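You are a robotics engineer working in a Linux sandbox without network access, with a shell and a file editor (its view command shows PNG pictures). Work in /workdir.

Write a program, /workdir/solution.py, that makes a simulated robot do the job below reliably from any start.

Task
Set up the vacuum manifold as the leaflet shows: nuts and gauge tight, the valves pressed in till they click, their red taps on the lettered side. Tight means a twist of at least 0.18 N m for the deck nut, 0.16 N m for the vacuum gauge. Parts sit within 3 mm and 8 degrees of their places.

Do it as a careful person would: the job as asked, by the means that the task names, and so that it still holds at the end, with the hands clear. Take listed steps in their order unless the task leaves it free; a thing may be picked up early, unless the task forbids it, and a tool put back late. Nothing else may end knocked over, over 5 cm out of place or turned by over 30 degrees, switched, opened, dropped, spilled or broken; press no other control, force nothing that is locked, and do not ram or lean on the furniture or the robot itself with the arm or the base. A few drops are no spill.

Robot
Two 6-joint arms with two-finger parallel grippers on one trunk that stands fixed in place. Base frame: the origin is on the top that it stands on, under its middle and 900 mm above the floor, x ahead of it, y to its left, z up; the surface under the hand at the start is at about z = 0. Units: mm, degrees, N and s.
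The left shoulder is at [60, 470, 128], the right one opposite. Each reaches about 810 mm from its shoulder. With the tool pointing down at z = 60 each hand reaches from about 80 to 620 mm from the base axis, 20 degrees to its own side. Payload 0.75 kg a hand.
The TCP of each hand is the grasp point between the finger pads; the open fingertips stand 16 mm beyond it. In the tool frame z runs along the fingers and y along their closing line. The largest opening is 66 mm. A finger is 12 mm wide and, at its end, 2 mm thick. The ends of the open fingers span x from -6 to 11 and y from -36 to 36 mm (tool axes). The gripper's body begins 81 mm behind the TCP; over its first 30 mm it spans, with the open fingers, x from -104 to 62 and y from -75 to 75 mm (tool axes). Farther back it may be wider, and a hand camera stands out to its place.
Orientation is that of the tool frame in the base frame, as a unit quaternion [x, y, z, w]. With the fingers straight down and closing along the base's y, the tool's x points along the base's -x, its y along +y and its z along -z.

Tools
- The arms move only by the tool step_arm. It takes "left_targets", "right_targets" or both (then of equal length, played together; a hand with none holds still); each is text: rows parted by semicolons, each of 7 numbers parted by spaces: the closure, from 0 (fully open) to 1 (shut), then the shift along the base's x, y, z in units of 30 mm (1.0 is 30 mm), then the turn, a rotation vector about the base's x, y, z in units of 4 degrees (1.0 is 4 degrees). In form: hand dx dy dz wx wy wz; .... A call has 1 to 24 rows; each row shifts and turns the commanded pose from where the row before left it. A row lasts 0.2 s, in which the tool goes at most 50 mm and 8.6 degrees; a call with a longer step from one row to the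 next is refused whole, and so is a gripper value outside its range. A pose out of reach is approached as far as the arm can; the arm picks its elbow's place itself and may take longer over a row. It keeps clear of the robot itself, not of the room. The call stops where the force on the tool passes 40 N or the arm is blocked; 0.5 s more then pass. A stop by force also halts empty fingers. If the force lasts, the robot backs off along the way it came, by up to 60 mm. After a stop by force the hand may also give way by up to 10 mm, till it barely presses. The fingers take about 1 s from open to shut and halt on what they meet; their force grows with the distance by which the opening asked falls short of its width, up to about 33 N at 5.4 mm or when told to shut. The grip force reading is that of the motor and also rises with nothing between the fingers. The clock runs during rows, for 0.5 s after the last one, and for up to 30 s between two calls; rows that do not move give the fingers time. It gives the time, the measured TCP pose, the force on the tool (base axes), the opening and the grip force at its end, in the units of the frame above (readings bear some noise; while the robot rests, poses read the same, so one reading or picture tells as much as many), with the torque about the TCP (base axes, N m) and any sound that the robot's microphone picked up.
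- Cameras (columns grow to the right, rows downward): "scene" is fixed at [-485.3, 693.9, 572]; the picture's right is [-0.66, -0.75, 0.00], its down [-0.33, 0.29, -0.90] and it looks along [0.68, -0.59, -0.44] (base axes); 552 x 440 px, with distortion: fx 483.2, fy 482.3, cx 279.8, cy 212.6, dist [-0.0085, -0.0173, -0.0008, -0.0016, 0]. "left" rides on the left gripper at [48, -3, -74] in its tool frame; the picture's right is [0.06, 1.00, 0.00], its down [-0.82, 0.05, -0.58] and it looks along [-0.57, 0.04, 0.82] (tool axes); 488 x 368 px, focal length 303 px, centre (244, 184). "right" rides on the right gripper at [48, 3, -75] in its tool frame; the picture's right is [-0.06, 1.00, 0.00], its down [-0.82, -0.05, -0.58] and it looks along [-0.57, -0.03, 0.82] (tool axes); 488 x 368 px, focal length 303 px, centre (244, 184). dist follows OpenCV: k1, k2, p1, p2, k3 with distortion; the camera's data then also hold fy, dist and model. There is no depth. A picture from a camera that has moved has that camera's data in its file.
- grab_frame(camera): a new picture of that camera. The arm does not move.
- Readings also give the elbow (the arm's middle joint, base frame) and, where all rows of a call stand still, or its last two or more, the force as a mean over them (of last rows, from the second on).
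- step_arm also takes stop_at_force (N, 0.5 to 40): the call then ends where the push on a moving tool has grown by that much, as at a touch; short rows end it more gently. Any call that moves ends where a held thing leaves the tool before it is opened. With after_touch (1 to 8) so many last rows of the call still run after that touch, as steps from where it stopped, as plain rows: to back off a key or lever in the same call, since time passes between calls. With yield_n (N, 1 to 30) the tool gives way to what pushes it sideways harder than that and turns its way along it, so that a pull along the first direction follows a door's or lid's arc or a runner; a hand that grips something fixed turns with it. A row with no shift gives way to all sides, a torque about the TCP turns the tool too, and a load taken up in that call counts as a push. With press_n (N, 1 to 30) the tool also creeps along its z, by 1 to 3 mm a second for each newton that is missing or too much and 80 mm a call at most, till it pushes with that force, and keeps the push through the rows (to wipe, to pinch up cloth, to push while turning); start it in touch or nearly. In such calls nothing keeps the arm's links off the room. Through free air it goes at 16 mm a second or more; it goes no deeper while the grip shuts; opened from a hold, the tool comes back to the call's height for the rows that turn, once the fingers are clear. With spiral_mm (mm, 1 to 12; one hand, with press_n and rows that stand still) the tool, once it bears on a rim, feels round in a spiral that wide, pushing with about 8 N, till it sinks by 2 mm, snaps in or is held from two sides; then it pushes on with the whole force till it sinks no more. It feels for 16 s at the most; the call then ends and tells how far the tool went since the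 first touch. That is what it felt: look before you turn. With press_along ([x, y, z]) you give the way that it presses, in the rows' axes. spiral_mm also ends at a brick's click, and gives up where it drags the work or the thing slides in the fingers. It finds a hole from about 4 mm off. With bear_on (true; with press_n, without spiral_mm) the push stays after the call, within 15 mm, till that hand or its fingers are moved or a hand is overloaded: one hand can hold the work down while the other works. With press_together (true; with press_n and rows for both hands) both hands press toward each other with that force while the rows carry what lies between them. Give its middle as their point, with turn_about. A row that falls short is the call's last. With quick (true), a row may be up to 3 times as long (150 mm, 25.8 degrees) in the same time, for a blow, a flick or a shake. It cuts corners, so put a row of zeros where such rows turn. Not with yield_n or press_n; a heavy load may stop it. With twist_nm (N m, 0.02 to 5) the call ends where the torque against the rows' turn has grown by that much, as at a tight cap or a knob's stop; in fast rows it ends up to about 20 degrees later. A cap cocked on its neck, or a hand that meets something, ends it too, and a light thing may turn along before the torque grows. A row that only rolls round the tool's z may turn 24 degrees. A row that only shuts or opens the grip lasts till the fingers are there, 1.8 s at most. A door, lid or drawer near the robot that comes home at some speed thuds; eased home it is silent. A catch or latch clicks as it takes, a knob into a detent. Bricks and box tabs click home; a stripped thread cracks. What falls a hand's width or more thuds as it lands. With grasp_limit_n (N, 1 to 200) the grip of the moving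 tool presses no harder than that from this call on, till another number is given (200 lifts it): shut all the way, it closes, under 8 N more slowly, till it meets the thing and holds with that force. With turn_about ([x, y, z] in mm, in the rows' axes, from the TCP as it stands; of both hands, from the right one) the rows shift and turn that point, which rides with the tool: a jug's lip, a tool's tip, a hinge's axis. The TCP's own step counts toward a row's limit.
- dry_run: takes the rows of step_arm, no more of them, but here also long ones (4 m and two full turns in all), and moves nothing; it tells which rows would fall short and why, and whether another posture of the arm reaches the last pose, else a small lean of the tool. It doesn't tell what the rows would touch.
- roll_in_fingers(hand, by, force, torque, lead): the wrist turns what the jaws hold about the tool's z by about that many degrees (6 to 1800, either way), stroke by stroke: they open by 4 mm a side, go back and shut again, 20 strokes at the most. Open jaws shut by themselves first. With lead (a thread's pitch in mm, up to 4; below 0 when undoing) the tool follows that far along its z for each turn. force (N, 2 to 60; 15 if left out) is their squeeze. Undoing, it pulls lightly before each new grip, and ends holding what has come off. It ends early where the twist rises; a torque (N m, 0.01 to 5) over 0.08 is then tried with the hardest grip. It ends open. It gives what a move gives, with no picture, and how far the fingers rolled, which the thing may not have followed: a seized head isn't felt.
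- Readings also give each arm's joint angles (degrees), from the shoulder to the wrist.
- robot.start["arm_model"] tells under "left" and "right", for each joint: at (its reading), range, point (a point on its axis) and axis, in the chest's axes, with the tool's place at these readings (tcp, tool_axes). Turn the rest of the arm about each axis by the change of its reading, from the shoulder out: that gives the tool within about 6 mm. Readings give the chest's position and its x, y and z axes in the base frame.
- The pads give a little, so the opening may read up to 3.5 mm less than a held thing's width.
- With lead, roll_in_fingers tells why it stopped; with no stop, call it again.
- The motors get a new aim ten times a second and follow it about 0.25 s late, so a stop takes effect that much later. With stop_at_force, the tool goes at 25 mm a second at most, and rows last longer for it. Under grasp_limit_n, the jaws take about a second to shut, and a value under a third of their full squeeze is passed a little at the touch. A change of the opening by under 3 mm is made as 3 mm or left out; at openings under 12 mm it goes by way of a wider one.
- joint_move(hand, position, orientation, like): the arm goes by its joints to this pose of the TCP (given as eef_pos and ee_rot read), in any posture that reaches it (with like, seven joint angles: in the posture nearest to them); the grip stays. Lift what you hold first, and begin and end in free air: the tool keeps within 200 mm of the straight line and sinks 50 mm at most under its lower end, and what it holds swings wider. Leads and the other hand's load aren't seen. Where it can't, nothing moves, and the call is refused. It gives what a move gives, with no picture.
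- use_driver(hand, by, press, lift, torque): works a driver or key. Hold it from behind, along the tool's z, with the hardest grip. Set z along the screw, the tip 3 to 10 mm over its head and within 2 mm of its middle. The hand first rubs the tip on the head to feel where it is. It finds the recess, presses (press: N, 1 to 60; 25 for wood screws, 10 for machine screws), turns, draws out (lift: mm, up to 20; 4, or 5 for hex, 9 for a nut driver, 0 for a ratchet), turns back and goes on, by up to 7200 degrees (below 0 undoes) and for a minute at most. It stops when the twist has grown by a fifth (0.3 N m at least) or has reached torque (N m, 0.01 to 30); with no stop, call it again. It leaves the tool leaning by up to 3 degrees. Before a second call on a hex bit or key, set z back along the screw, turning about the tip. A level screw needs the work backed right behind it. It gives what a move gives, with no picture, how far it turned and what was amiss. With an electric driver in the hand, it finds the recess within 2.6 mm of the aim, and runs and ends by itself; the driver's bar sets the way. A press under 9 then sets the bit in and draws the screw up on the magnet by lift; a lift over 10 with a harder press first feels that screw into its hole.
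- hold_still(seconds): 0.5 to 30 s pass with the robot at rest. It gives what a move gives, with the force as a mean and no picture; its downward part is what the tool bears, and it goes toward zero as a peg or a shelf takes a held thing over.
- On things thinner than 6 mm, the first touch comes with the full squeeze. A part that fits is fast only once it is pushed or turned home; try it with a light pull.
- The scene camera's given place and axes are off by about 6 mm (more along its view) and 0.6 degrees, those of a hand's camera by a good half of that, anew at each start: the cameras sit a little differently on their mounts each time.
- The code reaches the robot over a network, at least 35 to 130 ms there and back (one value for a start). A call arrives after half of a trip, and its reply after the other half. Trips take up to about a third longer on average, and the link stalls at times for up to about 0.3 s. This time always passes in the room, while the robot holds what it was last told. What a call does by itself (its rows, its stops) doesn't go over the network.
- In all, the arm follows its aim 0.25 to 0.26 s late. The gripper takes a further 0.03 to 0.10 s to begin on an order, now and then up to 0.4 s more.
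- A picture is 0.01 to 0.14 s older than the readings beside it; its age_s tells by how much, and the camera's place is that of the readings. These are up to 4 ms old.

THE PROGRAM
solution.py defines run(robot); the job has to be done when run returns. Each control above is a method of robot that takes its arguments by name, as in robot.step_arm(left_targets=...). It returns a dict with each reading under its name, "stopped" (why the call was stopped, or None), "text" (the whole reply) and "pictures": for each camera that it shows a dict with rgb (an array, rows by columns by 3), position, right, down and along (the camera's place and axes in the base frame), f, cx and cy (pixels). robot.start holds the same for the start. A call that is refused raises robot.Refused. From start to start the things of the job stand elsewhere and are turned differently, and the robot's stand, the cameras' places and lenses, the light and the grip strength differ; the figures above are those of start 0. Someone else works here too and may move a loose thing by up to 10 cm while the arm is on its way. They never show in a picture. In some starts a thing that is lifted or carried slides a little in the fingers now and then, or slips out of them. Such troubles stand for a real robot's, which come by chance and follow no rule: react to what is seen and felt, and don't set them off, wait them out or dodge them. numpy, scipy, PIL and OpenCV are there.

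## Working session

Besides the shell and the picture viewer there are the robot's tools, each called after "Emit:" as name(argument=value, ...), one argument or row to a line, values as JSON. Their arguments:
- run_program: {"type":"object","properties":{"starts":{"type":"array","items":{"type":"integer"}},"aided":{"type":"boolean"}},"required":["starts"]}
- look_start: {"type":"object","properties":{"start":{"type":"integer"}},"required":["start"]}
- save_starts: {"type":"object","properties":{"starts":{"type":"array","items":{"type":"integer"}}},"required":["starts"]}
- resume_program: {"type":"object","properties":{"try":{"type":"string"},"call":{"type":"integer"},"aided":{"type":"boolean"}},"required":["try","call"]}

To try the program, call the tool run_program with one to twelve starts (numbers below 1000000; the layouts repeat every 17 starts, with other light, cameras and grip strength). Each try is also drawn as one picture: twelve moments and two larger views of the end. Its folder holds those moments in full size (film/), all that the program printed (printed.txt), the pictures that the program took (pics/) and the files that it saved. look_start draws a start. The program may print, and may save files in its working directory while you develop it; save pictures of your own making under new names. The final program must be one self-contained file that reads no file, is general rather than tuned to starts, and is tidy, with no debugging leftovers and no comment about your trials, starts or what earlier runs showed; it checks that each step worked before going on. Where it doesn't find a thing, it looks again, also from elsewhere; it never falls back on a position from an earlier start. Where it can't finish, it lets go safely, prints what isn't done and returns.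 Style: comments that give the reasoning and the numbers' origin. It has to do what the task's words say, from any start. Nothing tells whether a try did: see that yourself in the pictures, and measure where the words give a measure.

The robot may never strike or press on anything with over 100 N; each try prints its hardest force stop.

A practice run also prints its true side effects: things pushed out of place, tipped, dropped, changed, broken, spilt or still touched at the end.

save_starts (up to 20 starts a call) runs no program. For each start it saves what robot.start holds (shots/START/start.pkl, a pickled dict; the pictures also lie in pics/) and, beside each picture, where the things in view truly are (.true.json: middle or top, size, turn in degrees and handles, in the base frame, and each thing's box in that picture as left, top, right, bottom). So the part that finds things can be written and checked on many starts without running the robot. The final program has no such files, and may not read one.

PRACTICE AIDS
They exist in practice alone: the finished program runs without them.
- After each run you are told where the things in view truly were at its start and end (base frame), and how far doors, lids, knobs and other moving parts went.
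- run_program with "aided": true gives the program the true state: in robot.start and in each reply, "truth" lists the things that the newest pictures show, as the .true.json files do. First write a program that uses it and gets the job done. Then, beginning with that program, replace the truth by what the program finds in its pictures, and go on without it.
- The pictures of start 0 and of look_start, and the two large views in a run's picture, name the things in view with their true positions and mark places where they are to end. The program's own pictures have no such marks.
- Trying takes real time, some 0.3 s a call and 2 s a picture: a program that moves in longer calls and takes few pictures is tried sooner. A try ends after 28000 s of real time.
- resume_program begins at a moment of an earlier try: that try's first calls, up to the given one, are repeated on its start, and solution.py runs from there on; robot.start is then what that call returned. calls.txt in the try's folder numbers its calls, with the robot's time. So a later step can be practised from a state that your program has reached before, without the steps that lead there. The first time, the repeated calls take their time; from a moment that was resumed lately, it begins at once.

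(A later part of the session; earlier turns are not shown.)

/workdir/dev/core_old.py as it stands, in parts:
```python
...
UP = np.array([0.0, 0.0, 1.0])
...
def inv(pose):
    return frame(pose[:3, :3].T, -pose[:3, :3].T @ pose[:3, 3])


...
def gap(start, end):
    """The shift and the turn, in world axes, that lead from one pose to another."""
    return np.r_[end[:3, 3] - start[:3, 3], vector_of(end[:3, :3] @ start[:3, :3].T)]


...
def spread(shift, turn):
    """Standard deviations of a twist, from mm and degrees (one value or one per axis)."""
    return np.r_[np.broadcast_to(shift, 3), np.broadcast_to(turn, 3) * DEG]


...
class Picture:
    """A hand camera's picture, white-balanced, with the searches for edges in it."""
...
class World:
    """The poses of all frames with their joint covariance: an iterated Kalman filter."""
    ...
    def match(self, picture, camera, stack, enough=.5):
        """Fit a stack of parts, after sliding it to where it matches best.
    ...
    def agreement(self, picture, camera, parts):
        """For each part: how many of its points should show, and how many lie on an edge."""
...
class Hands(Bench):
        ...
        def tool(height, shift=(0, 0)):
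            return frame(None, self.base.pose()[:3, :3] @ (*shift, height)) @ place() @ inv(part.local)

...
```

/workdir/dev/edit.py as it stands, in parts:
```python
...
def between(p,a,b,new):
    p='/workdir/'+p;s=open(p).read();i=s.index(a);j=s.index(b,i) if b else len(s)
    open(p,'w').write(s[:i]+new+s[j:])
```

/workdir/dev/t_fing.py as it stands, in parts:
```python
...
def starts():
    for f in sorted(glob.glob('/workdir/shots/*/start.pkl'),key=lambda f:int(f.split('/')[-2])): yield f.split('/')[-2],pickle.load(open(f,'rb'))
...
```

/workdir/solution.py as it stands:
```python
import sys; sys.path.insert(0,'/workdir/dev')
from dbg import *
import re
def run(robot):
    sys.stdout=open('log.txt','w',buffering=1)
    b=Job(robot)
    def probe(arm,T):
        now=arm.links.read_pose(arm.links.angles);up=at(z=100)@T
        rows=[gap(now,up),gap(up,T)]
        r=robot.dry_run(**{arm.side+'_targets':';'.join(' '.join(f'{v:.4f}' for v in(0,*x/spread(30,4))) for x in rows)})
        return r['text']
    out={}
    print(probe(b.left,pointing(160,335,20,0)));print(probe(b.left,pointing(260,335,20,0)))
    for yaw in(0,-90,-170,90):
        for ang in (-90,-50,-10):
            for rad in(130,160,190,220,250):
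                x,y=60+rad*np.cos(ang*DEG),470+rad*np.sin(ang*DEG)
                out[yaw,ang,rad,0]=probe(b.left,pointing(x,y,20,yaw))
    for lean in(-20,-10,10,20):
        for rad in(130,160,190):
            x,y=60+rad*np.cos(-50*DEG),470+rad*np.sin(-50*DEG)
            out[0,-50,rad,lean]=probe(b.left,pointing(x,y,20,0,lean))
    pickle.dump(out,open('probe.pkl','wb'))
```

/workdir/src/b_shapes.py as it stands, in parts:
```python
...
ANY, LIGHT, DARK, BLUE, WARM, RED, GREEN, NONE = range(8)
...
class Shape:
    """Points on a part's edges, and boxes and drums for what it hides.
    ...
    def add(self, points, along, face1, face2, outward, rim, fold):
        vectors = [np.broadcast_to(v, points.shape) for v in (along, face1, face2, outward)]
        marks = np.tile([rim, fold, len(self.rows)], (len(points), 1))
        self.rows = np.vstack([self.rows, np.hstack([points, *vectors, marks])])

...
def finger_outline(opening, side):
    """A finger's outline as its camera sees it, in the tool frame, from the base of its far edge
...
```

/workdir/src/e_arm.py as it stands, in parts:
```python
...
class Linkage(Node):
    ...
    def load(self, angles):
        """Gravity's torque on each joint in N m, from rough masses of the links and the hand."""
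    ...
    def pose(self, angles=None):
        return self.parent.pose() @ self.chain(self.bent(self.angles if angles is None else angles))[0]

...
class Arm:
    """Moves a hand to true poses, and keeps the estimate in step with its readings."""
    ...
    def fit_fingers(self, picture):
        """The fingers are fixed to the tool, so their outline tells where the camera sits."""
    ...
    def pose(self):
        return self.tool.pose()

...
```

```bash
cd /workdir; cat src/h_job.py dev/dbg.py dev/build.py dev/t_plan.py dev/show.py dev/sum.py dev/v.py dev/replay.py dev/t_bench.py dev/t_rec.py dev/t_fing.py
```

```text
# ---------------------------------------------------------------------------- the job

# Where a part goes: its seat in the supporting part's frame, how deep it enters, under what height
# it counts as entered, where the camera looks and how far aside it first stands so as to see past
# the part (both in the base's axes), and the play of the fit.
Goal = namedtuple("Goal", "part support seat depth rest facing aside slack", defaults=[(0, 0), .5])
THREAD = 5.5                                  # a nut or the gauge rests this high before it is turned


class Job(Hands):
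    """The leaflet's steps."""

    def survey(self):
        for arm, things in ((self.left, [self.base, self.deck, self.rack]),
                            (self.right, [self.trough, self.funnel_rack, self.gauge, *self.nuts])):
            self.search(arm, things, VIEWS[arm.side])
            self.park(arm)

    def confirm(self, arm, goal):
        if not self.seated(arm, goal.part, goal.seat):
            raise Trouble(f"the {goal.part.name} does not sit right")

    def lay(self, goal):
        arm = self.left
        if not goal.aside:                    # the part will hide the base: take the bearings first
            above = apply(self.base.pose() @ goal.seat, UP * 120)
            arm.travel(pointing(*above, yaw_of(self.base.pose()) + goal.facing, goal.part.hold.leans[0]),
                       self.safe_height(arm))
            self.in_place(arm, self.base)
        self.take(arm, goal.part)
        self.fit(arm, goal)
        if goal.support is not self.base:
            arm.press(3)
        self.release(arm, goal.support)
        self.confirm(arm, goal)

    def fasten(self, goal):
        part = goal.part
        arm, tips = (self.right, 16) if part is self.gauge else (self.left, 6)
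        if part.parent is not self.base:
            self.take(arm, part)
            self.fit(arm, goal._replace(seat=at(z=THREAD) @ goal.seat))
            self.release(arm, self.base)
            part.put(self.base, at(z=THREAD) @ goal.seat, spread((.1, .1, 2), .1))
        self.park(self.other(arm))
        above = apply(self.base.pose() @ goal.seat, UP * (tips + 50))
        arm.travel(pointing(*above, yaw_of(self.base.pose()) + goal.facing), above[2])
        self.screw(arm, part, goal.seat, tips)
        self.confirm(arm, goal)

    def click_in(self, goal):
        arm, valve = self.left, goal.part
        if valve.parent is not self.deck:
            self.take(arm, valve)
            self.fit(arm, goal)
            arm.heard = ""
            arm.press(15)
            self.release(arm, self.deck)
        for _ in range(4):
            if self.seated(arm, valve, goal.seat) and "snap" in arm.heard:
                return
            # The smooth valve slides in the pads at about 25 N, so go on with the tips on its rim.
            rim = valve.pose() @ pointing(0, 0, VALVE_TOP + 2, 90) @ at(-2.4, 0, -17)
            arm.move(at(z=20) @ rim)
            arm.set_opening(6)
            arm.approach(rim, aside=7)
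            arm.press(30)
            arm.move(at(z=30) @ arm.pose(), step=12)
            arm.set_opening(valve.hold.opening)
        raise Trouble(f"the {valve.name} does not click")

    def tidy_up(self):
        """Put the funnel rack back where it stood, and take the hands away."""
        self.park(self.left)
        rack = self.funnel_rack
        if rack in self.homes:
            self.pick(self.right, rack)
            self.set_down(self.right, self.homes[rack])
        self.park(self.right)

    def back_off(self):
        """After a trouble: note what was lost, and get the hands up into free air."""
        for arm in self.left, self.right:
            if arm.held and arm.opening < .6 * arm.held.hold.width:
                arm.held.hand_to(None, NUDGED)
                arm.held.known, arm.held = False, None
            if not arm.held and arm.closure:
                arm.set_opening(arm.opening + 14)
            if arm.pose()[2, 3] < self.safe_height(arm):
                arm.move(arm.raised(arm.pose(), arm.pose()[2, 3] + 40), step=12)

    def insist(self, name, step):
        """Try a step a few times; each try goes on from the state that the last one left."""
        for _ in range(5):
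            try:
                return step()
            except (Trouble, self.robot.Refused) as trouble:
                print(f"{name}: {trouble}")
                self.back_off()
        raise Trouble(f"gave up on the {name}")

    def steps(self):
        base, deck_top = self.base, BODY_TOP + DECK_TOP
        goals = [(self.lay, Goal(self.trough, base, at(BODY_X, 0, 14), 46, 3.5, 90, None, 2)),
                 (self.lay, Goal(self.deck, base, at(BODY_X, 0, BODY_TOP), 24, 3.5, 0, (-40, 55)))]
        goals += [(self.fasten, Goal(nut, base, at(BODY_X + x, 0, deck_top), 6, 3.5, 90, (0, -20)))
                  for nut, x in zip(self.nuts, STUDS)]
        goals += [(self.fasten, Goal(self.gauge, base, at(POST_X, 0, POST_TOP), 5.5, 3.5, 180, (45, 0)))]
        goals += [(self.click_in, Goal(valve, self.deck, at(x, 0, 2), 10, 8, 90))
                  for valve, x in zip(self.valves, PORTS[::-1])]
        goals += [(self.lay, Goal(column, valve, at(z=31), 10, 5, 90))
                  for column, valve in zip(self.columns, self.valves)]
        goals += [(self.lay, Goal(funnel, column, at(z=23), 13, 5, 0))
                  for funnel, column in zip(self.funnels, self.columns)]
        return ([("survey", self.survey)] + [(goal.part.name, partial(how, goal)) for how, goal in goals]
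                + [("tidying up", self.tidy_up)])
import core
from core import *
np.set_printoptions(precision=2,suppress=True,linewidth=200)
def overlay(world,pic,cam,sc=2,parts=None):
    im=cv2.resize(np.clip(pic.rgb*1.2,0,255).astype(np.uint8)[:,:,::-1],None,fx=sc,fy=sc,interpolation=cv2.INTER_CUBIC)
    for part,(P,uv,n,k) in world.sightings(pic,cam,parts or world.parts()).items():
        off=pic.search(uv,n,k,3)[0]
        for p,o in zip(uv,np.abs(off).min(1)): cv2.circle(im,tuple(((p+.5)*sc*16-8).astype(int).tolist()),6*sc,(0,255,0) if o<.9 else (0,255,255) if o<2 else (0,0,255),-1,cv2.LINE_AA,4)
    return im[::-1,::-1].copy()
def ps(T): return '(%.1f %.1f %.1f yaw %.1f tilt %.1f)'%(*T[:3,3],yaw_of(T),tilt_of(T))
def cs(c): return ' '.join('%s:%d/%d'%(p.name,v[1],v[0]) for p,v in c.items())
def grid(ims,cols):
    ims=list(ims)
    while len(ims)%cols: ims.append(np.zeros_like(ims[0]))
    return np.vstack([np.hstack(ims[i:i+cols]) for i in range(0,len(ims),cols)])
import pickle,time,os,sys,traceback
class Tap:
    """robot wrapper: counts and logs calls"""
    def __init__(s,robot,n=0): s.r=robot;s.start=robot.start;s.Refused=robot.Refused;s.n=n;s.log=[('start',{},robot.start)];s.verbose=False
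    def __getattr__(s,name):
        def call(**kw):
            r=getattr(s.r,name)(**kw);s.n+=1;s.log.append((name,kw,r));return r
        return call
    def dump(s): pickle.dump(s.log,open('log.pkl','wb'))
class Replay:
    Refused=RuntimeError
    def __init__(s,f): s.log=pickle.load(open(f,'rb'));s.start=s.log[0][2];s.n=0
    def __getattr__(s,name):
        def call(**kw):
            s.n+=1;assert s.log[s.n][0]==name,(s.n,name,s.log[s.n][0]);return s.log[s.n][2]
        return call
def walk(b,rp):
    """yield (arm,picture) for each logged hand picture"""
    while rp.n+1<len(rp.log):
        name,kw,r=rp.log[rp.n+1]
        if name=='grab_frame' and kw['camera']!='scene':
            arm=getattr(b,kw['camera']);yield arm,arm.photo()
        else:
            rp.n+=1
            if 'left_eef_pos' in r: b.left.note(r);b.right.note(r)
def survey(b):
    for arm,views,want in((b.right,((250,-160,260,90),(250,-260,260,90),(250,-350,260,90)),[b.trough,b.funnel_rack,b.gauge,*b.nuts]),(b.left,((190,130,260,0),(250,330,230,-90),(260,380,220,0),(320,440,220,90)),[b.base,b.deck,b.rack])):
        for v in views:
            arm.travel(pointing(*v),220);pic,c=b.look(arm)
            for th in want:
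                if not th.known: b.find(th,arm,pic)
def freeze(b,name):
    t=b.robot;b.robot=b.left.robot=b.right.robot=None
    pickle.dump((t.n,b),open(name+'.pkl','wb'));print('== state',name,'call',t.n)
    b.robot=b.left.robot=b.right.robot=t
def thaw(robot,path):
    n,b=pickle.load(open('/workdir/runs/'+path+'.pkl','rb'));t=Tap(robot,n);b.robot=b.left.robot=b.right.robot=t
    for p in b.world.nodes:
        f=getattr(core,p.name.replace('manifold ','').replace('waste ','').split(' ')[0]+'_shape',None)
        if f and 'rack' not in p.name: p.shape=f()
    for a in (b.left,b.right):
        if not hasattr(a,'heard'): a.heard=''
        if not hasattr(a,'top'): a.top=a.links.angles
        if not hasattr(a,'commanded'): a.commanded=a.links.read_pose(a.links.angles)[:3,:3]
    return t,b
def see(b,arm,tag=''):
    pic,c=b.look(arm);cv2.imwrite(f'o{b.robot.n:03d}{tag}.png',overlay(b.world,pic,arm.camera));print(b.robot.n,tag,cs(c));return pic,c
def st(arm,T=None,tag=''):
    r=arm.reply;h=arm.side
    print(arm.robot.n,tag,'t%.0f'%r['time'],'err' if T is not None else 'at',gap(T,arm.pose())/spread(1,1) if T is not None else ps(arm.pose()),'F',np.array(r[h+'_wrist_force']),'w',r[h+'_gripper_width'],r[h+'_gripper_force'],r['stopped'] or '',r.get('sound') or '')
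def extra(r): print('   >',' | '.join(l for l in r['text'].split('\n') if not l.startswith(('left_','right_','time','chest','truth'))))
def _trace(s,miss,turn): print('      settle',miss,turn)

# ---- instrumentation for the whole job
def short(t): return (t or '').replace('the force on the tool','F').replace(' (left hand)','').replace(' (right hand)','').split(';')[0].replace('stopped in row','row').replace('changed by as much as was asked','')[:60]
def instrument(level=1):
    if getattr(core,'_instr',0): return
    core._instr=1
    def wrap_(cls,name,after=None,before=None):
        f=getattr(cls,name)
        def g(self,*a,**k):
            if before: before(self,*a,**k)
            r=f(self,*a,**k)
            if after: after(self,r,*a,**k)
            return r
        setattr(cls,name,g)
    def head(arm): return '%d t%.0f %s'%(arm.robot.n,arm.reply['time'],arm.side[0])
    def save(b,pic,arm,tag=''): cv2.imwrite(f'o{b.robot.n:04d}{tag}.jpg',overlay(b.world,pic,arm.camera))
    def a_look(b,r,arm,*a):
        save(b,r[0],arm);print(head(arm),'look',cs(r[1]).replace('manifold ','').replace('waste ','').replace('funnel ','f').replace('valve ','v').replace('column ','c').replace('nut ','n'))
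    wrap_(core.Bench,'look',a_look)
    def a_find(b,r,th,arm,pic):
        if r: save(b,pic,arm,'f')
        print(head(arm),'find',th.name,ps(th.pose()) if r else 'NO')
    wrap_(core.Bench,'find',a_find)
    def a_hold(b,pic,arm):
        p=arm.held;c=b.world.agreement(pic,arm.camera,[p]);save(b,pic,arm,'h')
        print(head(arm),'hold',cs(c),'in tool',p.local[:3,3],'tilt %.1f'%tilt_of(p.local),'w',arm.opening)
    wrap_(core.Hands,'check_hold',a_hold)
    def a_send(arm,r,steps,**o):
        q=arm.reply;snd=[l for l in q['text'].split('\n') if not l.startswith(('left_','right_','time','chest','truth','stopped','left joints','right joints'))]
        if q['stopped'] or any(k in o for k in('press_n','twist_nm','stop_at_force')) or q.get('sound'):
            print(head(arm),' '.join(f'{k[:6]}={v:.3g}' for k,v in o.items() if k!='press_along'),'tips',apply(arm.pose(),(0,0,17)),'F',np.array(q[arm.side+'_wrist_force']),'Tz',q[arm.side+'_wrist_torque'][2],'j6 %.0f'%arm.rolled(),'w',arm.opening,short(q['stopped']),' | '.join(snd)[:160])
    wrap_(core.Arm,'send',a_send)
    def a_lower(b,r,arm,place,force): print(head(arm),'lower -> height %.1f'%r,'miss',gap(place,arm.held.pose())[:2])
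    wrap_(core.Hands,'lower',a_lower)
    def a_appr(arm,r,target,point=(0,0,15),*a,**k): print(head(arm),'approach miss',gap(target@at(*point),arm.pose()@at(*point))/spread(1,1))
    wrap_(core.Arm,'approach',a_appr)
    wrap_(core.Hands,'pick',lambda b,r,arm,p:print(head(arm),'PICKED',p.name,'w',arm.opening,'heading %.0f'%heading(arm.pose()),'lean %.0f'%tilt_of(arm.pose())))
    wrap_(core.Arm,'photo',lambda arm,pic:setattr(core,'_pic',pic))
    def a_seated(b,r,arm,p,seat):
        save(b,core._pic,arm,'s');print(head(arm),'SEATED' if r else 'NOT SEATED',cs(b.world.agreement(core._pic,arm.camera,[p])),gap(seat,p.local)/spread(1,1),'base',ps(b.base.pose()))
    wrap_(core.Hands,'seated',a_seated)
    wrap_(core.Job,'back_off',before=lambda b:print(head(b.left),'BACKOFF',' > '.join('%s:%d'%(f.name,f.lineno) for f in traceback.extract_tb(sys.exc_info()[2]) if f.name not in('g','drive'))))
    wrap_(core.Hands,'set_down',before=lambda b,arm,spot:print(head(arm),'set down at',ps(spot)))
def drive(robot,state=None,first=None,last=None):
    instrument();import shutil;shutil.copy('/workdir/dev/core.py','core_used.py')
    if state: t,b=thaw(robot,state)
    else: t=Tap(robot);b=Job(t)
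    steps=b.steps();names=[n for n,_ in steps]
    try:
        for name,step in steps[names.index(first) if first else 0:names.index(last)+1 if last else None]:
            print('=====',name);b.insist(name,step);freeze(b,name.replace(' ',''))
    except Exception as e:
        print('TROUBLE',e);print(' > '.join('%s:%d'%(f.name,f.lineno) for f in traceback.extract_tb(e.__traceback__) if f.name not in('g','drive')))
    finally: t.dump();sys.stdout.flush()
    return t,b
def rel(b,part,other):
    J=World.relative(part,other);return np.sqrt(np.diag(J@b.world.cov@J.T))/spread(1,1)
import glob,sys
src=''.join(open(f).read() for f in sorted(glob.glob('/workdir/src/*.py')))
open('/workdir/dev/core.py','w').write(src.rstrip()+'\n')
if len(sys.argv)>1: open('/workdir/solution.py','w').write(src.rstrip()+'\n')
# kinematic rehearsal on the true layouts: reach and clearance of every planned path
import sys,json,glob; sys.path.insert(0,'/workdir/dev')
from dbg import *
class Fake:
    Refused=RuntimeError
    def __init__(s,k): s.start=pickle.load(open(f'/workdir/shots/{k}/start.pkl','rb'))
def build(k,rng=None):
    b=Job(Fake(k));tr=json.load(open(glob.glob(f'/workdir/shots/{k}/pics/*scene*.true.json')[0]))['things']
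    def get(n): return [t for t in tr if t['name']==n]
    def P(t): return at(*t['centre'][:2],0,t['yaw'])
    for th,n in((b.base,'manifold base'),(b.deck,'manifold deck'),(b.trough,'waste trough'),(b.gauge,'vacuum gauge')): th.put(None,P(get(n)[0]),NUDGED)
    N=get('deck nut')
    for i in (0,1): b.nuts[i].put(None,P(N[i]) if i<len(N) else at(130,-330),NUDGED)
    F=get('column funnel');b.funnel_rack.put(None,at(*np.mean([f['centre'][:2] for f in F],0),0,F[0]['yaw']+90),NUDGED)
    C=get('spin column');b.rack.put(None,at(*np.mean([f['centre'][:2] for f in C],0),0,C[0]['yaw']+90)@at(0,-22.5),NUDGED)
    for r,d in b.racked.items():
        for p,l in d.items(): p.put(r,l,IN_RACK)
    return b
def mock(b,rep):
    def play(arm,commands,**o):
        for c in commands[:-1] if len(commands)>2 else commands:
            arm.links.angles=c;rep['elbow']=min(rep.get('elbow',999),c[2])
            if rep.get('travel'):
                pts=apply(arm.pose(),hand_points(arm.opening))
                if arm.held:
                    for p in arm.held.stack(): pts=np.vstack([pts,apply(p.pose(),p.shape.rows[::6,:3])])
                    low=arm.held.pose()[2,3]
                d=b.clearance(pts,[])
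                if d<rep.get('clear',(99,))[0]: rep['clear']=(round(d),arm.side,arm.pose()[:3,3].round().tolist())
        arm.links.angles=commands[-1];return True
    Arm.play=play;Arm.follow=lambda arm,path,**o:play(arm,list(path)+[path[-1]]*2)
    Arm.relax=lambda a:None;Arm.press=lambda a,f:setattr(a,'heard','snap')
    def so(arm,o,**k): arm.opening=o if o else rep['w']
    Arm.set_opening=so
    if not hasattr(Arm,'_travel'): Arm._travel=Arm.travel;Hands._pick=Hands.pick;Hands._rs=Hands.relay_spot
    def travel(arm,*a): rep['travel']=1;Arm._travel(arm,*a);rep['travel']=0
    Arm.travel=travel
    def pick(s,arm,p):
        rep['w']=p.hold.width;m=s.best_grip(arm,p,p.pose(),p.stack())[0];rep['merit']=min(rep.get('merit',99),round(m) if m>-99 else -99);Hands._pick(s,arm,p)
    Hands.pick=pick
    def rs(s,t): x=Hands._rs(s,t);rep['relay']=x[:2,3].tolist();return x
    Hands.relay_spot=rs
    Bench.in_place=lambda s,a,t:True;Hands.check_hold=lambda s,a:None;World.update=lambda *a:{b.base:0}
    def lower(s,arm,place,f): arm.move(place@inv(arm.held.local));return 0
    Hands.lower=lower
    def seated(s,arm,p,seat): p.put(p.parent,seat,NUDGED);return True
    Hands.seated=seated
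    def screw(s,arm,p,seat,tips): arm.opening=p.hold.opening;arm.move(at(z=45)@arm.pose())
    Hands.screw=screw
if __name__=='__main__':
  for k in sys.argv[1:]:
    b=build(int(k));rep={};mock(b,rep);b.park(b.right);out=[]
    for name,step in b.steps()[1:]:
        rep.clear()
        try: step()
        except Trouble as e: out.append(f'{name} !!! {e}');break
        s=''
        if rep.get('clear',(99,))[0]<10: s+=f" clear{rep['clear']}"
        if rep.get('merit',99)<6: s+=f" merit{rep['merit']}"
        if rep.get('elbow',99)<38: s+=f" elbow{rep['elbow']:.0f}"
        if 'relay' in rep and 'nut' not in name: s+=f" relay{rep['relay']}"
        if s: out.append(name+s)
    print(k,' | '.join(out),flush=True)
import pickle,sys,numpy as np
log=pickle.load(open('/workdir/runs/'+sys.argv[1]+'/log.pkl','rb'));side=sys.argv[4] if len(sys.argv)>4 else 'left'
for i in range(int(sys.argv[2]),min(int(sys.argv[3])+1,len(log))):
    n,kw,r=log[i]
    rows=kw.get(side+'_targets')
    s=''
    if rows:
        R=np.array([[float(v) for v in x.split()] for x in rows.split(';')]);s='%d rows c%.2f d %s w %s'%(len(R),R[0,0],(R[:,1:4].sum(0)*30).round(1),(R[:,4:].sum(0)*4).round(1))
    print(i,n,s,{k:v for k,v in kw.items() if 'targets' not in k and k!='press_along'},'->','t',r.get('time'),r.get(side+'_eef_pos'),r.get(side+'_wrist_force'),r.get(side+'_gripper_width'),(r.get('stopped') or '')[:50],[l for l in r['text'].split('\n') if 'heard' in l or 'press' in l])
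import sys,re,glob
for d in sorted(glob.glob('/workdir/runs/'+sys.argv[1]+'*')):
    out=[];name=None;t=t0=0;c={}
    def flush():
        if name: out.append('%s %ds%s'%(name,t-t0,''.join(' %s%d'%kv for kv in c.items())))
    for l in open(d+'/log.txt'):
        m=re.match(r'\d+ t(\d+)',l)
        if m: t=int(m[1])
        if l.startswith('====='): flush();name=l[6:].strip().replace('funnel ','f').replace('valve ','v').replace('column ','c').replace('nut ','n');t0=t;c={}
        for k,pat in (('L',' lower -> '),('NF',' NO\n'),('NS','NOT SEATED'),('T','twist_'),('B','BACKOFF'),('!','TROUBLE')):
            if pat in l: c[k]=c.get(k,0)+1
    flush();print(d.split('/')[-1],'| '.join(out).replace(' L1|','|'))
# v.py cols scale run/name ... : montage of overlays
import sys,cv2,numpy as np,glob
cols=int(sys.argv[1]);sc=float(sys.argv[2]);ims=[];run=None
for a in sys.argv[3:]:
    if 'start' in a: run=a;continue
    if a[0]=='p': f=glob.glob(f'/workdir/runs/{run}/pics/{int(a[1:]):03d}_*.png')[0];im=cv2.resize(cv2.imread(f)[::-1,::-1],None,fx=2,fy=2,interpolation=cv2.INTER_CUBIC)
    else:
        n=int(a.rstrip('hfs'));im=cv2.imread(f'/workdir/runs/{run}/o{n:04d}{a[len(str(n)):]}.jpg')
    im=cv2.resize(im,None,fx=sc,fy=sc,interpolation=cv2.INTER_AREA);cv2.putText(im,run[-8:]+' '+a,(5,18),0,.6,(0,255,255),2);ims.append(im)
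while len(ims)%cols: ims.append(ims[0]*0)
cv2.imwrite('/workdir/dev/m.png',np.vstack([np.hstack(ims[i:i+cols]) for i in range(0,len(ims),cols)]))
# replay.py run : re-run the logged program and pickle the state before every update / check_hold for offline tests
import sys,importlib.util,pickle,time,os
run=sys.argv[1]
spec=importlib.util.spec_from_file_location('core',f'/workdir/runs/{run}/core_used.py');core=importlib.util.module_from_spec(spec);sys.modules['core']=core;spec.loader.exec_module(core)
sys.path.insert(0,'/workdir/dev')
from dbg import *
rp=Replay(f'/workdir/runs/{run}/log.pkl');b=core.Job(rp)
os.makedirs(f'/workdir/cases/{run}',exist_ok=True)
def dump(name,*what):
    b.robot=b.left.robot=b.right.robot=None
    pickle.dump((b,*what),open(f'/workdir/cases/{run}/{name}.pkl','wb'))
    b.robot=b.left.robot=b.right.robot=rp
upd=core.World.update;ph=core.Arm.photo
def update(w,pic,cam,wanted=None,ignored=None):
    if wanted: dump(rp.n,cam,wanted,ignored,pic.fingers)
    return upd(w,pic,cam,wanted,ignored)
def photo(arm):
    pic=ph(arm)
    if sys._getframe(1).f_code.co_name=='check_hold': dump(f'{rp.n}h',arm.camera,arm.held,None,pic.fingers)
    return pic
core.World.update=update;core.Arm.photo=photo
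t=time.process_time()
try:
    for name,step in b.steps():
        b.insist(name,step)
except Exception as e: print('END',repr(e)[:100])
print(run,rp.n,time.process_time()-t)
import sys,glob,pickle,time; sys.path.insert(0,'/workdir/dev')
from dbg import *
logs={}
def load(f):
    run,n=f.split('/')[-2],int(f.split('/')[-1][:-4].rstrip('h'))
    if run not in logs: logs.clear();logs[run]=pickle.load(open(f'/workdir/runs/{run}/log.pkl','rb'))
    b,cam,wanted,ignored,fing=pickle.load(open(f,'rb'))
    arm=b.left if cam is b.left.camera else b.right
    pic=Picture(logs[run][n][2]['pictures'][arm.side]);pic.fingers=fing
    return b,arm,pic,wanted,ignored
def detail(w,pic,cam,stack):
    G,M=[],[];root=stack[0].root();pose=inv(cam.pose())@root.pose();P=[]
    for part,(pts,pixels,normal,kind) in w.sightings(pic,cam,stack).items():
        off=pic.search(pixels,normal,kind,3)[0];off=np.take_along_axis(off,np.abs(off).argmin(1)[:,None],1)
        M.append((np.abs(off[:,0])<.9)&(pic.rate(pixels+off*normal,normal,kind)>.2))
        p=apply(inv(root.pose())@part.pose(),pts);P.append(p);G.append(w.gradients(pic,pose,p,normal))
    return (np.vstack(G),np.concatenate(M),np.vstack(P)) if G else None
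def pxerr(pic,T0,T1,G):
    return np.percentile(np.abs(G@gap(np.eye(4),inv(T0)@T1)),90)
if __name__=='__main__':
    rng=np.random.default_rng(0);rows=[]
    for k in sys.argv[1].split(','):
      for f in sorted(glob.glob('/workdir/cases/037_start%s/*.pkl'%k))[::int(sys.argv[2])]:
        b,arm,pic,wanted,ignored=load(f);w=b.world;cam=arm.camera;held=f.endswith('h.pkl')
        if held: wanted.loosen(SHIFTED,inv(wanted.local)@PADS)
        stack=[p for p in wanted.stack() if p is not ignored];s0=w.save()
        Mo=w.relative(wanted,cam);prior=Mo@w.cov@Mo.T
        if not w.match(pic,cam,stack,0): continue
        pos=detail(w,pic,cam,stack);T0=inv(cam.pose())@wanted.pose();neg=[]
        for k in range(3):
            w.restore(s0)
            if held: d=PADS@exp(rng.normal(size=6)*spread((4,.5,5),(1,10,12)))@inv(PADS);wanted.local=d@wanted.local
            else: wanted.local=wanted.local@exp(spread((rng.choice([-1,1])*rng.uniform(8,20),rng.normal()*4,0),(0,0,rng.normal()*2)))
            if w.match(pic,cam,stack,0):
                d=detail(w,pic,cam,stack)
                e=pxerr(pic,T0,inv(cam.pose())@wanted.pose(),pos[0])
                neg.append((e,d))
        rows.append((f,wanted.name,held,prior,pos,neg))
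    pickle.dump(rows,open(f'/workdir/dev/bench{sys.argv[1][:2]}.pkl','wb'))
# recovery benchmark: truth = unperturbed fit; perturb; count right / wrong / rejected
import sys; sys.path.insert(0,'/workdir/dev')
if sys.argv[1]=='old':
    import core_old;sys.modules['core']=core_old
from t_bench import *
import collections
rng=np.random.default_rng(1);res=collections.defaultdict(lambda:np.zeros(4))
for k in sys.argv[2].split(','):
  for f in sorted(glob.glob('/workdir/cases/037_start%s/*.pkl'%k))[int(sys.argv[4])::int(sys.argv[3])]:
    b,arm,pic,wanted,ignored=load(f);w=b.world;cam=arm.camera;held=f.endswith('h.pkl')
    if held: wanted.loosen(SHIFTED,inv(wanted.local)@PADS)
    stack=[p for p in wanted.stack() if p is not ignored];s0=w.save()
    if not w.match(pic,cam,stack): print('miss',f[-18:]);continue
    G=detail(w,pic,cam,stack)[0];T0=inv(cam.pose())@wanted.pose()
    for kind in('small','far'):
        w.restore(s0)
        if held:
            if kind=='far': continue
            flat=wanted.hold.yaws is not ROUND and 'valve' not in wanted.name
            d=PADS@exp(rng.normal(size=6)*spread((2.5,.2,3),(.3,6,0 if flat else 8)))@inv(PADS);wanted.local=d@wanted.local
        elif kind=='small': wanted.local=wanted.local@exp(rng.normal(size=6)*spread((7,5,0),(0,0,1.5)))
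        else: a=rng.uniform(0,6.3)*rng.integers(2);wanted.local=wanted.local@at(*rng.uniform(30,100)*np.array([np.cos(a),np.sin(a)]),0,0)
        t=time.time();ok=w.match(pic,cam,stack)
        if not ok and held and sys.argv[1]=='old': wanted.loosen(SHIFTED*3,inv(wanted.local)@PADS);ok=w.match(pic,cam,stack)
        t=time.time()-t
        e=pxerr(pic,T0,inv(cam.pose())@wanted.pose(),G)
        res[wanted.name.rstrip(' 1234'),held,kind][0 if ok and e<2.5 else 1 if ok else 2]+=1;res[wanted.name.rstrip(' 1234'),held,kind][3]+=t
        if ok and e>=2.5 and sys.argv[1]!='old': print('wrong',f[-18:],wanted.name,kind,'%.1f'%e,'%.2f'%w.agreement(pic,cam,stack)[0])
for k in sorted(res): print(k,res[k][:3].astype(int),'%.2fs'%(res[k][3]/res[k][:3].sum()))
print('total',sum(res.values()))
import sys,glob; sys.path.insert(0,'/workdir/dev')
from dbg import *
def starts():
    for f in sorted(glob.glob('/workdir/shots/*/start.pkl'),key=lambda f:int(f.split('/')[-2])): yield f.split('/')[-2],pickle.load(open(f,'rb'))
def draw(arm,data):
    pic=Picture(data);im=cv2.resize(np.clip(pic.rgb*1.5,0,255).astype(np.uint8)[:,:,::-1],None,fx=1.5,fy=1.5,interpolation=cv2.INTER_CUBIC)
    for side in(-1,1):
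        o=pic.project(apply(inv(arm.camera.local),finger_outline(arm.opening,side)))
        cv2.polylines(im,[((o+.5)*1.5*16-8).astype(np.int32)],False,(0,255,0),1,cv2.LINE_AA,4)
    return im[::-1,::-1].copy()
if __name__=='__main__':
    ims=[]
    for run in sys.argv[1:]:
        rp=Replay(f'/workdir/runs/{run}/log.pkl');b=Job(rp)
        for a in(b.left,b.right):
            print(run,a.side,gap(a.mount,a.camera.local)/spread(1,1));ims.append(draw(a,rp.start['pictures'][a.side]))
    cv2.imwrite('/workdir/dev/m.png',grid(ims,2))
```

```bash
cd /workdir; export OMP_NUM_THREADS=1 OPENBLAS_NUM_THREADS=1; python dev/build.py; python dev/t_fing.py 037_start38 037_start42; ls shots | wc -l; ls runs | tail -20
```

```text
037_start38 left [-2.93  0.33  3.63 -0.09  0.16  0.04]
037_start38 right [-5.97 -0.26  7.15  0.01 -0.46  0.52]
037_start42 left [ 1.74 -2.04  1.88 -0.12 -0.06 -0.01]
037_start42 right [ 0.6  -0.43  1.82  0.41 -0.08  0.29]
17
036_start26
036_start27
036_start28
036_start29
036_start31
036_start32
036_start33
037_start34
037_start35
037_start36
037_start37
037_start38
037_start39
037_start40
037_start41
037_start42
037_start43
037_start44
037_start45
038_start44
```

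View /workdir/dev/m.png

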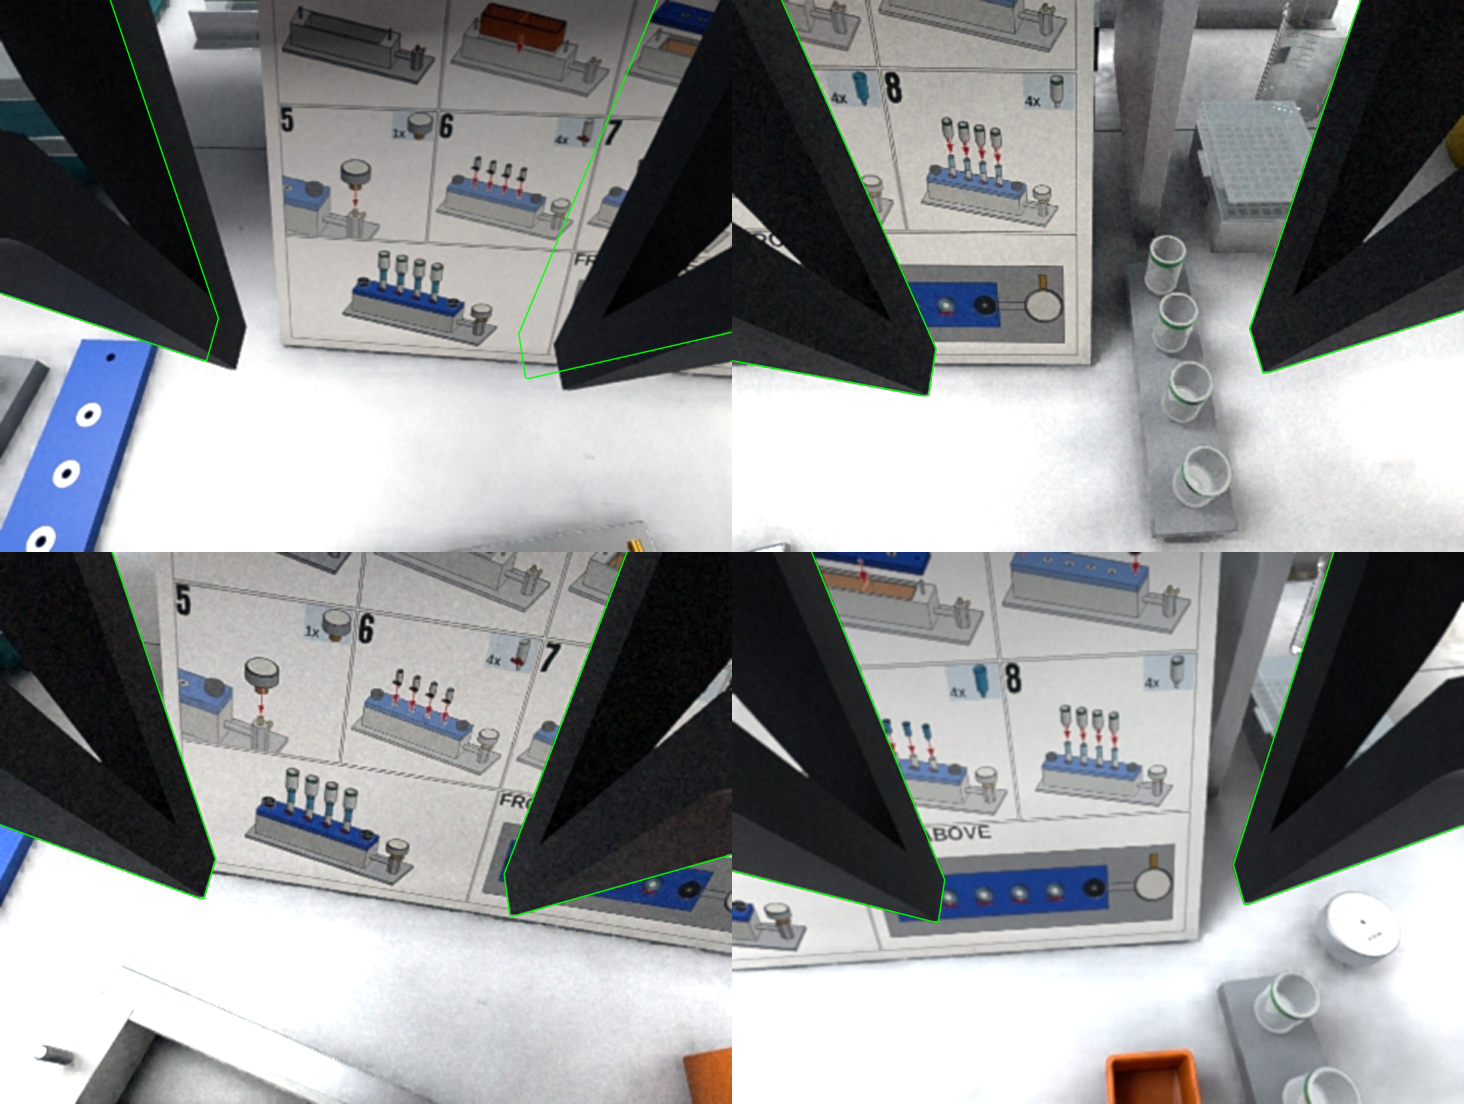

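```bash
cd /workdir; export OMP_NUM_THREADS=1 OPENBLAS_NUM_THREADS=1; cat dev/edit.py; cat > /tmp/e.py <<'EOF'
import sys; sys.path.insert(0,'/workdir/dev')
from edit import *
p='/workdir/src/e_arm.py'
between(p,'    def fit_fingers(self, picture):','    def pose(self):\n        return self.tool.pose()','''    def fit_fingers(self, picture):
        """The fingers are fixed to the tool, so their outline tells where the camera sits."""
        self.tool.shape = finger_shape(self.opening)
        self.calibrated = bool(self.world.match(picture, self.camera, [self.tool], .6))
        self.tool.shape = None

''')
p='/workdir/src/b_shapes.py'
open(p,'a').write('''def finger_shape(opening):
    shape = Shape()
    for side in (-1, 1):
        outline = finger_outline(opening, side)
        for k, out in ((0, -side), (1, -side), (3, side)):
            along = outline[k + 1] - outline[k]
            shape.add(np.linspace(outline[k], outline[k + 1], 32)[1:-1], along / np.linalg.norm(along),
                      -UP, -UP, (0, out, 0), DARK, DARK)
    return shape


''')
EOF
python /tmp/e.py; tail -25 src/b_shapes.py; python dev/build.py
cat > dev/t_fing2.py <<'EOF'
from t_fing import *
import core_old
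def allstarts():
    yield from starts()
    seen=set()
    for f in sorted(glob.glob('/workdir/runs/03[4-7]*/log.pkl')):
        k=f.split('/')[-2].split('start')[1]
        if k in seen or int(k)<17: continue
        seen.add(k);yield k,pickle.load(open(f,'rb'))[0][2]
class R: pass
E=[]
for k,s in allstarts():
    r=R();r.start=s
    for side in('left','right'):
        try:
            w=World();t=time.time();a=Arm(r,w,side);t=time.time()-t
        except Exception as e: print(k,side,repr(e));continue
        o=core_old.Arm(r,core_old.World(),side)
        a.tool.shape=finger_shape(a.opening);sc=w.agreement(Picture(s['pictures'][side]),a.camera,[a.tool]);
        e=gap(np.eye(4),inv(a.mount)@a.camera.local)/spread(1,1);E.append(e)
        print(k,side,a.calibrated,'%.2f'%sc[0],list(sc[1].values()),e,'diff',np.abs(gap(o.camera.local,a.camera.local)/spread(1,1)).max().round(2),'%.1fs'%t)
E=np.array(E);print(E.mean(0),E.std(0),np.abs(E).max(0))
EOF
cd dev; python t_fing2.py
```

```text
def edit(p,*pairs):
    p='/workdir/'+p;s=open(p).read()
    for a,b in pairs:
        assert s.count(a)==1,(p,a,s.count(a))
        s=s.replace(a,b)
    open(p,'w').write(s)
def between(p,a,b,new):
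    p='/workdir/'+p;s=open(p).read();i=s.index(a);j=s.index(b,i) if b else len(s)
    open(p,'w').write(s[:i]+new+s[j:])
    shape.ring(4.3, COLUMN_TOP - 1.5, DARK, face=0)
    shape.tube(6.3, 10, COLUMN_TOP - 3)
    shape.ring(6.3, 10, face=-1)
    shape.drums.append((0, 7.5, COLUMN_TOP - 3, COLUMN_TOP - 1.5))
    return shape


def funnel_shape():
    shape = Shape()
    shape.ring(11.55, FUNNEL_TOP)
    shape.ring(9.65, FUNNEL_TOP, face=0)
    shape.ring(11.55, 53, GREEN, GREEN, face=-1)
    shape.tube(11.55, 25, 53)
    shape.drums += [(0, 11.55, 53, FUNNEL_TOP - 1.5), (0, 9, 20, 25)]
    return shape


def finger_outline(opening, side):
    """A finger's outline as its camera sees it, in the tool frame, from the base of its far edge
    round the tip to its knuckle; fitted to pictures at several openings."""
    corners = np.array([(-25.4, 6.3, -45), (-2.56, -.1, 17), (7.3, .1, 17.5), (7.3, 1, 17.5),
                        (14.8, 17.5, -20), (17.4, 23.2, -33), (17.4, 120, -33)])
    return (corners + (0, opening / 2, 0)) * (1, side, 1)

Traceback (most recent call last):
  File "/tmp/e.py", line 4, in <module>
    between(p,'    def fit_fingers(self, picture):','    def pose(self):\n        return self.tool.pose()','''    def fit_fingers(self, picture):
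    ~~~~~~~^^^^^^^^^^^^^^^^^^^^^^^^^^^^^^^^^^^^^^^^^^^^^^^^^^^^^^^^^^^^^^^^^^^^^^^^^^^^^^^^^^^^^^^^^^^^^^^^^^^^^^^^^^^^^^^^^^^^^^^^^^^^^^^^^^^^^^
  File "/workdir/dev/edit.py", line 8, in between
    p='/workdir/'+p;s=open(p).read();i=s.index(a);j=s.index(b,i) if b else len(s)
                      ~~~~^^^
FileNotFoundError: [Errno 2] No such file or directory: '/workdir//workdir/src/e_arm.py'
Traceback (most recent call last):
  File "/workdir/dev/t_fing2.py", line 19, in <module>
    a.tool.shape=finger_shape(a.opening);sc=w.agreement(Picture(s['pictures'][side]),a.camera,[a.tool]);
                 ^^^^^^^^^^^^
NameError: name 'finger_shape' is not defined. Did you mean: 'funnel_shape'?
```

```bash
cd /workdir; export OMP_NUM_THREADS=1 OPENBLAS_NUM_THREADS=1; sed -i "s#^p='/workdir/src/e_arm.py'#p='src/e_arm.py'#" /tmp/e.py; sed -i "s#^open(p,'a').write('''def finger_shape#open(p,'a').write('''\ndef finger_shape#; s#^    return shape\$#    return shape#" /tmp/e.py; python /tmp/e.py; tail -16 src/b_shapes.py | cat -A | cut -c1-80 | tail -16; python dev/build.py; cd dev; python t_fing2.py
```

```text
                        (14.8, 17.5, -20), (17.4, 23.2, -33), (17.4, 120, -33)])
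    return (corners + (0, opening / 2, 0)) * (1, side, 1)$
$
$
$
def finger_shape(opening):$
    shape = Shape()$
    for side in (-1, 1):$
        outline = finger_outline(opening, side)$
        for k, out in ((0, -side), (1, -side), (3, side)):$
            along = outline[k + 1] - outline[k]$
            shape.add(np.linspace(outline[k], outline[k + 1], 32)[1:-1], along /
                      -UP, -UP, (0, out, 0), DARK, DARK)$
    return shape$
$
$
0 left True 0.98 [array([142, 138])] [-0.03 -1.84 -7.28  0.13  0.22 -0.13] diff 0.0 0.1s
0 right True 0.96 [array([141, 135])] [-0.92 -0.88  1.39  0.16 -0.31 -0.2 ] diff 0.01 0.1s
1 left True 0.96 [array([137, 130])] [ 0.78 -3.37  1.71  0.18  0.31  0.13] diff 0.0 0.1s
1 right True 0.98 [array([145, 144])] [ 3.35 -1.41 -3.13 -0.23 -0.16 -0.19] diff 0.01 0.1s
2 left True 0.94 [array([143, 135])] [-0.52  0.07  0.21 -0.24  0.15 -0.03] diff 0.01 0.1s
2 right True 0.89 [array([140, 126])] [-2.4   0.9   2.09  0.15 -0.5   0.24] diff 0.01 0.1s
3 left True 0.96 [array([144, 140])] [-0.18  1.92 -0.04 -0.04  0.5  -0.31] diff 0.0 0.1s
3 right True 0.99 [array([143, 141])] [ 2.74 -0.51 -2.65 -0.08 -0.13  0.18] diff 0.01 0.1s
4 left True 0.98 [array([142, 139])] [-2.64 -0.    1.9   0.05  0.19 -0.23] diff 0.01 0.1s
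4 right True 0.96 [array([140, 138])] [-0.65 -0.26  4.18  0.12 -0.28 -0.28] diff 0.01 0.1s
5 left True 0.99 [array([141, 139])] [ 2.03 -3.69 -3.29 -0.04  0.36 -0.07] diff 0.01 0.1s
5 right True 1.00 [array([138, 138])] [-3.82  2.07  5.77  0.07 -0.49 -0.33] diff 0.01 0.1s
6 left True 0.98 [array([146, 143])] [-0.26  1.81  1.56  0.19  0.1   0.24] diff 0.02 0.1s
6 right True 0.98 [array([140, 137])] [-2.41 -1.33  1.05  0.15 -0.27 -0.26] diff 0.01 0.1s
7 left True 0.90 [array([138, 130])] [-1.24 -1.5   4.    0.1   0.    0.1 ] diff 0.01 0.1s
7 right True 0.94 [array([145, 137])] [-2.38 -0.1  -5.44  0.11 -0.29 -0.11] diff 0.0 0.1s
8 left True 0.95 [array([141, 136])] [-0.75  5.59  4.97 -0.13  0.28  0.19] diff 3.05 0.1s
8 right True 0.94 [array([135, 128])] [-2.51 -2.65  5.13  0.14 -0.41  0.5 ] diff 0.01 0.1s
9 left True 0.95 [array([143, 137])] [ 0.04  3.    3.43 -0.45  0.04 -0.24] diff 0.0 0.1s
9 right True 0.98 [array([145, 144])] [ 0.93  0.26 -9.66 -0.05 -0.09 -0.28] diff 0.01 0.1s
10 left True 0.85 [array([145, 124])] [-1.54  1.3   0.78 -0.17  0.02 -0.12] diff 0.0 0.1s
10 right True 0.89 [array([146, 132])] [-1.44  2.34  0.82 -0.35 -0.36 -0.18] diff 0.01 0.1s
11 left True 0.89 [array([140, 126])] [ 3.15 -0.88 -0.32  0.11  0.48  0.03] diff 0.01 0.1s
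11 right True 0.90 [array([134, 122])] [-0.7  -3.29  6.27  0.22 -0.14 -0.04] diff 0.01 0.1s
12 left True 0.97 [array([145, 141])] [-1.57  2.41 -5.09  0.04 -0.11  0.14] diff 0.0 0.1s
12 right True 0.97 [array([143, 139])] [ 1.8  -0.86  0.67 -0.03 -0.31  0.07] diff 0.01 0.1s
13 left True 0.98 [array([140, 138])] [-0.08 -1.88 -9.37  0.13  0.31 -0.05] diff 0.01 0.1s
13 right True 0.97 [array([145, 141])] [-1.64  0.45 -2.32 -0.13 -0.24  0.33] diff 0.01 0.1s
14 left True 0.97 [array([140, 137])] [-2.39  1.12  1.88 -0.21 -0.17 -0.06] diff 0.01 0.1s
14 right True 1.00 [array([140, 140])] [ 2.42 -1.58  1.64  0.2  -0.33 -0.  ] diff 0.0 0.1s
15 left True 0.91 [array([144, 134])] [-0.65 -0.39 -5.15 -0.28  0.26 -0.13] diff 0.0 0.1s
15 right True 0.95 [array([143, 139])] [-1.63  1.25  2.29  0.18 -0.17  0.08] diff 0.0 0.1s
16 left True 0.95 [array([140, 133])] [-0.23 -0.55 -0.05  0.05  0.25 -0.12] diff 0.0 0.1s
16 right True 1.00 [array([145, 145])] [ 0.19  2.33  0.1  -0.03 -0.17  0.18] diff 0.01 0.1s
18 left True 0.89 [array([136, 121])] [ 4.76  1.32  6.2   0.23  0.42 -0.04] diff 0.01 0.1s
18 right True 1.00 [array([138, 137])] [ 2.64 -2.96  2.59  0.29 -0.08  0.01] diff 0.0 0.1s
20 left True 0.92 [array([138, 128])] [ 0.35 -5.28  0.6  -0.04  0.42 -0.12] diff 0.01 0.1s
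20 right True 0.97 [array([145, 142])] [ 1.87  3.18 -6.02  0.03 -0.25  0.12] diff 0.01 0.1s
23 left True 0.93 [array([144, 135])] [ 0.66 -0.29 -1.39 -0.07  0.48  0.06] diff 0.01 0.1s
23 right True 0.94 [array([136, 126])] [-1.71 -3.37  4.8   0.2  -0.28  0.  ] diff 0.01 0.1s
24 left True 0.92 [array([139, 129])] [ 0.24 -3.24  1.97 -0.    0.17 -0.19] diff 0.0 0.1s
24 right True 0.99 [array([144, 142])] [-0.06 -0.88 -5.99 -0.17 -0.25  0.25] diff 0.0 0.1s
25 left True 0.98 [array([140, 138])] [ 1.48  1.7   4.38  0.16  0.15 -0.06] diff 0.01 0.1s
25 right True 0.97 [array([142, 139])] [ 0.7  -0.17  1.01  0.35 -0.19  0.18] diff 0.01 0.1s
26 left True 0.93 [array([140, 131])] [-2.6   0.62  3.84  0.04  0.24 -0.26] diff 0.01 0.1s
26 right True 0.97 [array([145, 143])] [-1.91  0.4  -1.47 -0.19 -0.21 -0.22] diff 0.0 0.1s
27 left True 0.92 [array([146, 135])] [ 0.61  3.14 -4.15  0.1   0.2   0.1 ] diff 0.01 0.1s
27 right True 0.92 [array([135, 124])] [ 4.82  1.85  5.56 -0.2  -0.01  0.16] diff 0.0 0.1s
28 left True 0.77 [array([146, 122])] [-1.88  3.38 -1.81 -0.13  0.15 -0.02] diff 0.0 0.1s
28 right True 0.97 [array([140, 137])] [ 3.52 -0.26  2.05 -0.04 -0.1   0.1 ] diff 0.01 0.1s
29 left True 0.94 [array([141, 132])] [-4.22  1.72  4.07 -0.28  0.33 -0.11] diff 0.01 0.1s
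29 right True 0.96 [array([144, 138])] [-0.92  1.94 -4.47 -0.2  -0.29  0.01] diff 0.01 0.1s
31 left True 0.91 [array([143, 133])] [-1.74  2.8   3.29  0.05  0.04 -0.21] diff 0.01 0.1s
31 right True 0.94 [array([141, 133])] [ 0.6  -2.59 -0.64  0.06 -0.24 -0.3 ] diff 0.02 0.1s
32 left True 0.97 [array([142, 137])] [-0.45  0.21  1.82  0.05  0.33 -0.32] diff 0.01 0.1s
32 right True 0.94 [array([145, 138])] [ 2.27  3.05  2.32 -0.05  0.19  0.38] diff 0.0 0.1s
33 left True 0.93 [array([142, 134])] [-1.84 -1.91 -1.68  0.18  0.21 -0.44] diff 0.0 0.1s
33 right True 0.99 [array([133, 130])] [-2.84 -1.88  7.08 -0.02 -0.41 -0.11] diff 2.85 0.1s
34 left True 0.96 [array([136, 134])] [-1.92 -0.57  4.29  0.1   0.01  0.18] diff 0.01 0.1s
34 right True 0.92 [array([140, 128])] [-1.36 -1.87  1.01  0.06 -0.27  0.03] diff 0.01 0.1s
35 left True 1.00 [array([134, 134])] [-1.22 -3.27  4.25  0.07  0.03 -0.02] diff 0.0 0.1s
35 right True 0.97 [array([140, 137])] [-0.99 -2.46 -0.55 -0.25 -0.22 -0.18] diff 0.0 0.1s
36 left True 0.91 [array([137, 126])] [ 0.98 -1.73  2.74  0.17  0.29  0.09] diff 0.0 0.1s
36 right True 0.99 [array([142, 139])] [ 0.18 -0.23 -5.83  0.34 -0.06  0.04] diff 0.01 0.1s
37 left True 0.97 [array([140, 136])] [ 1.41 -0.39 -0.52  0.1   0.01 -0.04] diff 0.01 0.1s
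37 right True 0.99 [array([139, 138])] [ 4.82 -0.1   1.43  0.08 -0.14  0.35] diff 0.0 0.1s
38 left True 0.98 [array([137, 134])] [ 6.1   2.13  6.52  0.13  0.5  -0.15] diff 6.1 0.3s
38 right True 1.00 [array([135, 135])] [ 0.1   0.76  9.29 -0.46 -0.28  0.44] diff 0.01 0.1s
39 left True 0.85 [array([143, 128])] [-2.83  0.02  0.18 -0.24  0.27  0.07] diff 0.01 0.1s
39 right True 0.98 [array([135, 132])] [-0.72  5.22 11.16 -0.05 -0.25 -0.17] diff 5.06 0.3s
40 left True 0.98 [array([139, 136])] [ 0.93 -0.97  3.84  0.01  0.23 -0.28] diff 0.01 0.1s
40 right True 0.95 [array([144, 137])] [-1.05  0.77  1.77  0.06  0.22 -0.13] diff 0.0 0.1s
41 left True 0.94 [array([143, 134])] [ 3.43  2.9  -4.42  0.11  0.29 -0.53] diff 0.01 0.1s
41 right True 0.94 [array([144, 136])] [-1.98  1.15 -2.24 -0.08 -0.11 -0.11] diff 0.01 0.1s
42 left True 0.96 [array([138, 131])] [-1.93 -2.6   0.47 -0.07  0.1   0.06] diff 0.01 0.1s
42 right True 0.97 [array([142, 137])] [-0.46 -1.51  1.16 -0.1  -0.5   0.01] diff 0.0 0.1s
43 left True 0.93 [array([145, 134])] [-2.63  5.09 -2.15 -0.1   0.    0.16] diff 0.01 0.1s
43 right True 0.97 [array([143, 140])] [-0.24 -0.79  2.7  -0.21 -0.23 -0.08] diff 0.01 0.1s
44 left True 0.89 [array([144, 130])] [ 4.79  1.26 -4.04 -0.13  0.12  0.05] diff 0.01 0.1s
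44 right True 0.97 [array([139, 134])] [-0.04  0.88  3.66 -0.29 -0.02 -0.26] diff 0.01 0.1s
45 left True 0.87 [array([145, 128])] [-1.86 -0.28 -7.18  0.03  0.06  0.2 ] diff 0.0 0.1s
45 right True 0.94 [array([146, 138])] [ 1.96  2.12 -1.79  0.01 -0.22  0.3 ] diff 0.01 0.1s
[-0.07  0.1   0.58 -0.   -0.01 -0.02] [2.15 2.16 4.05 0.17 0.26 0.2 ] [ 6.1   5.59 11.16  0.46  0.5   0.53]
```

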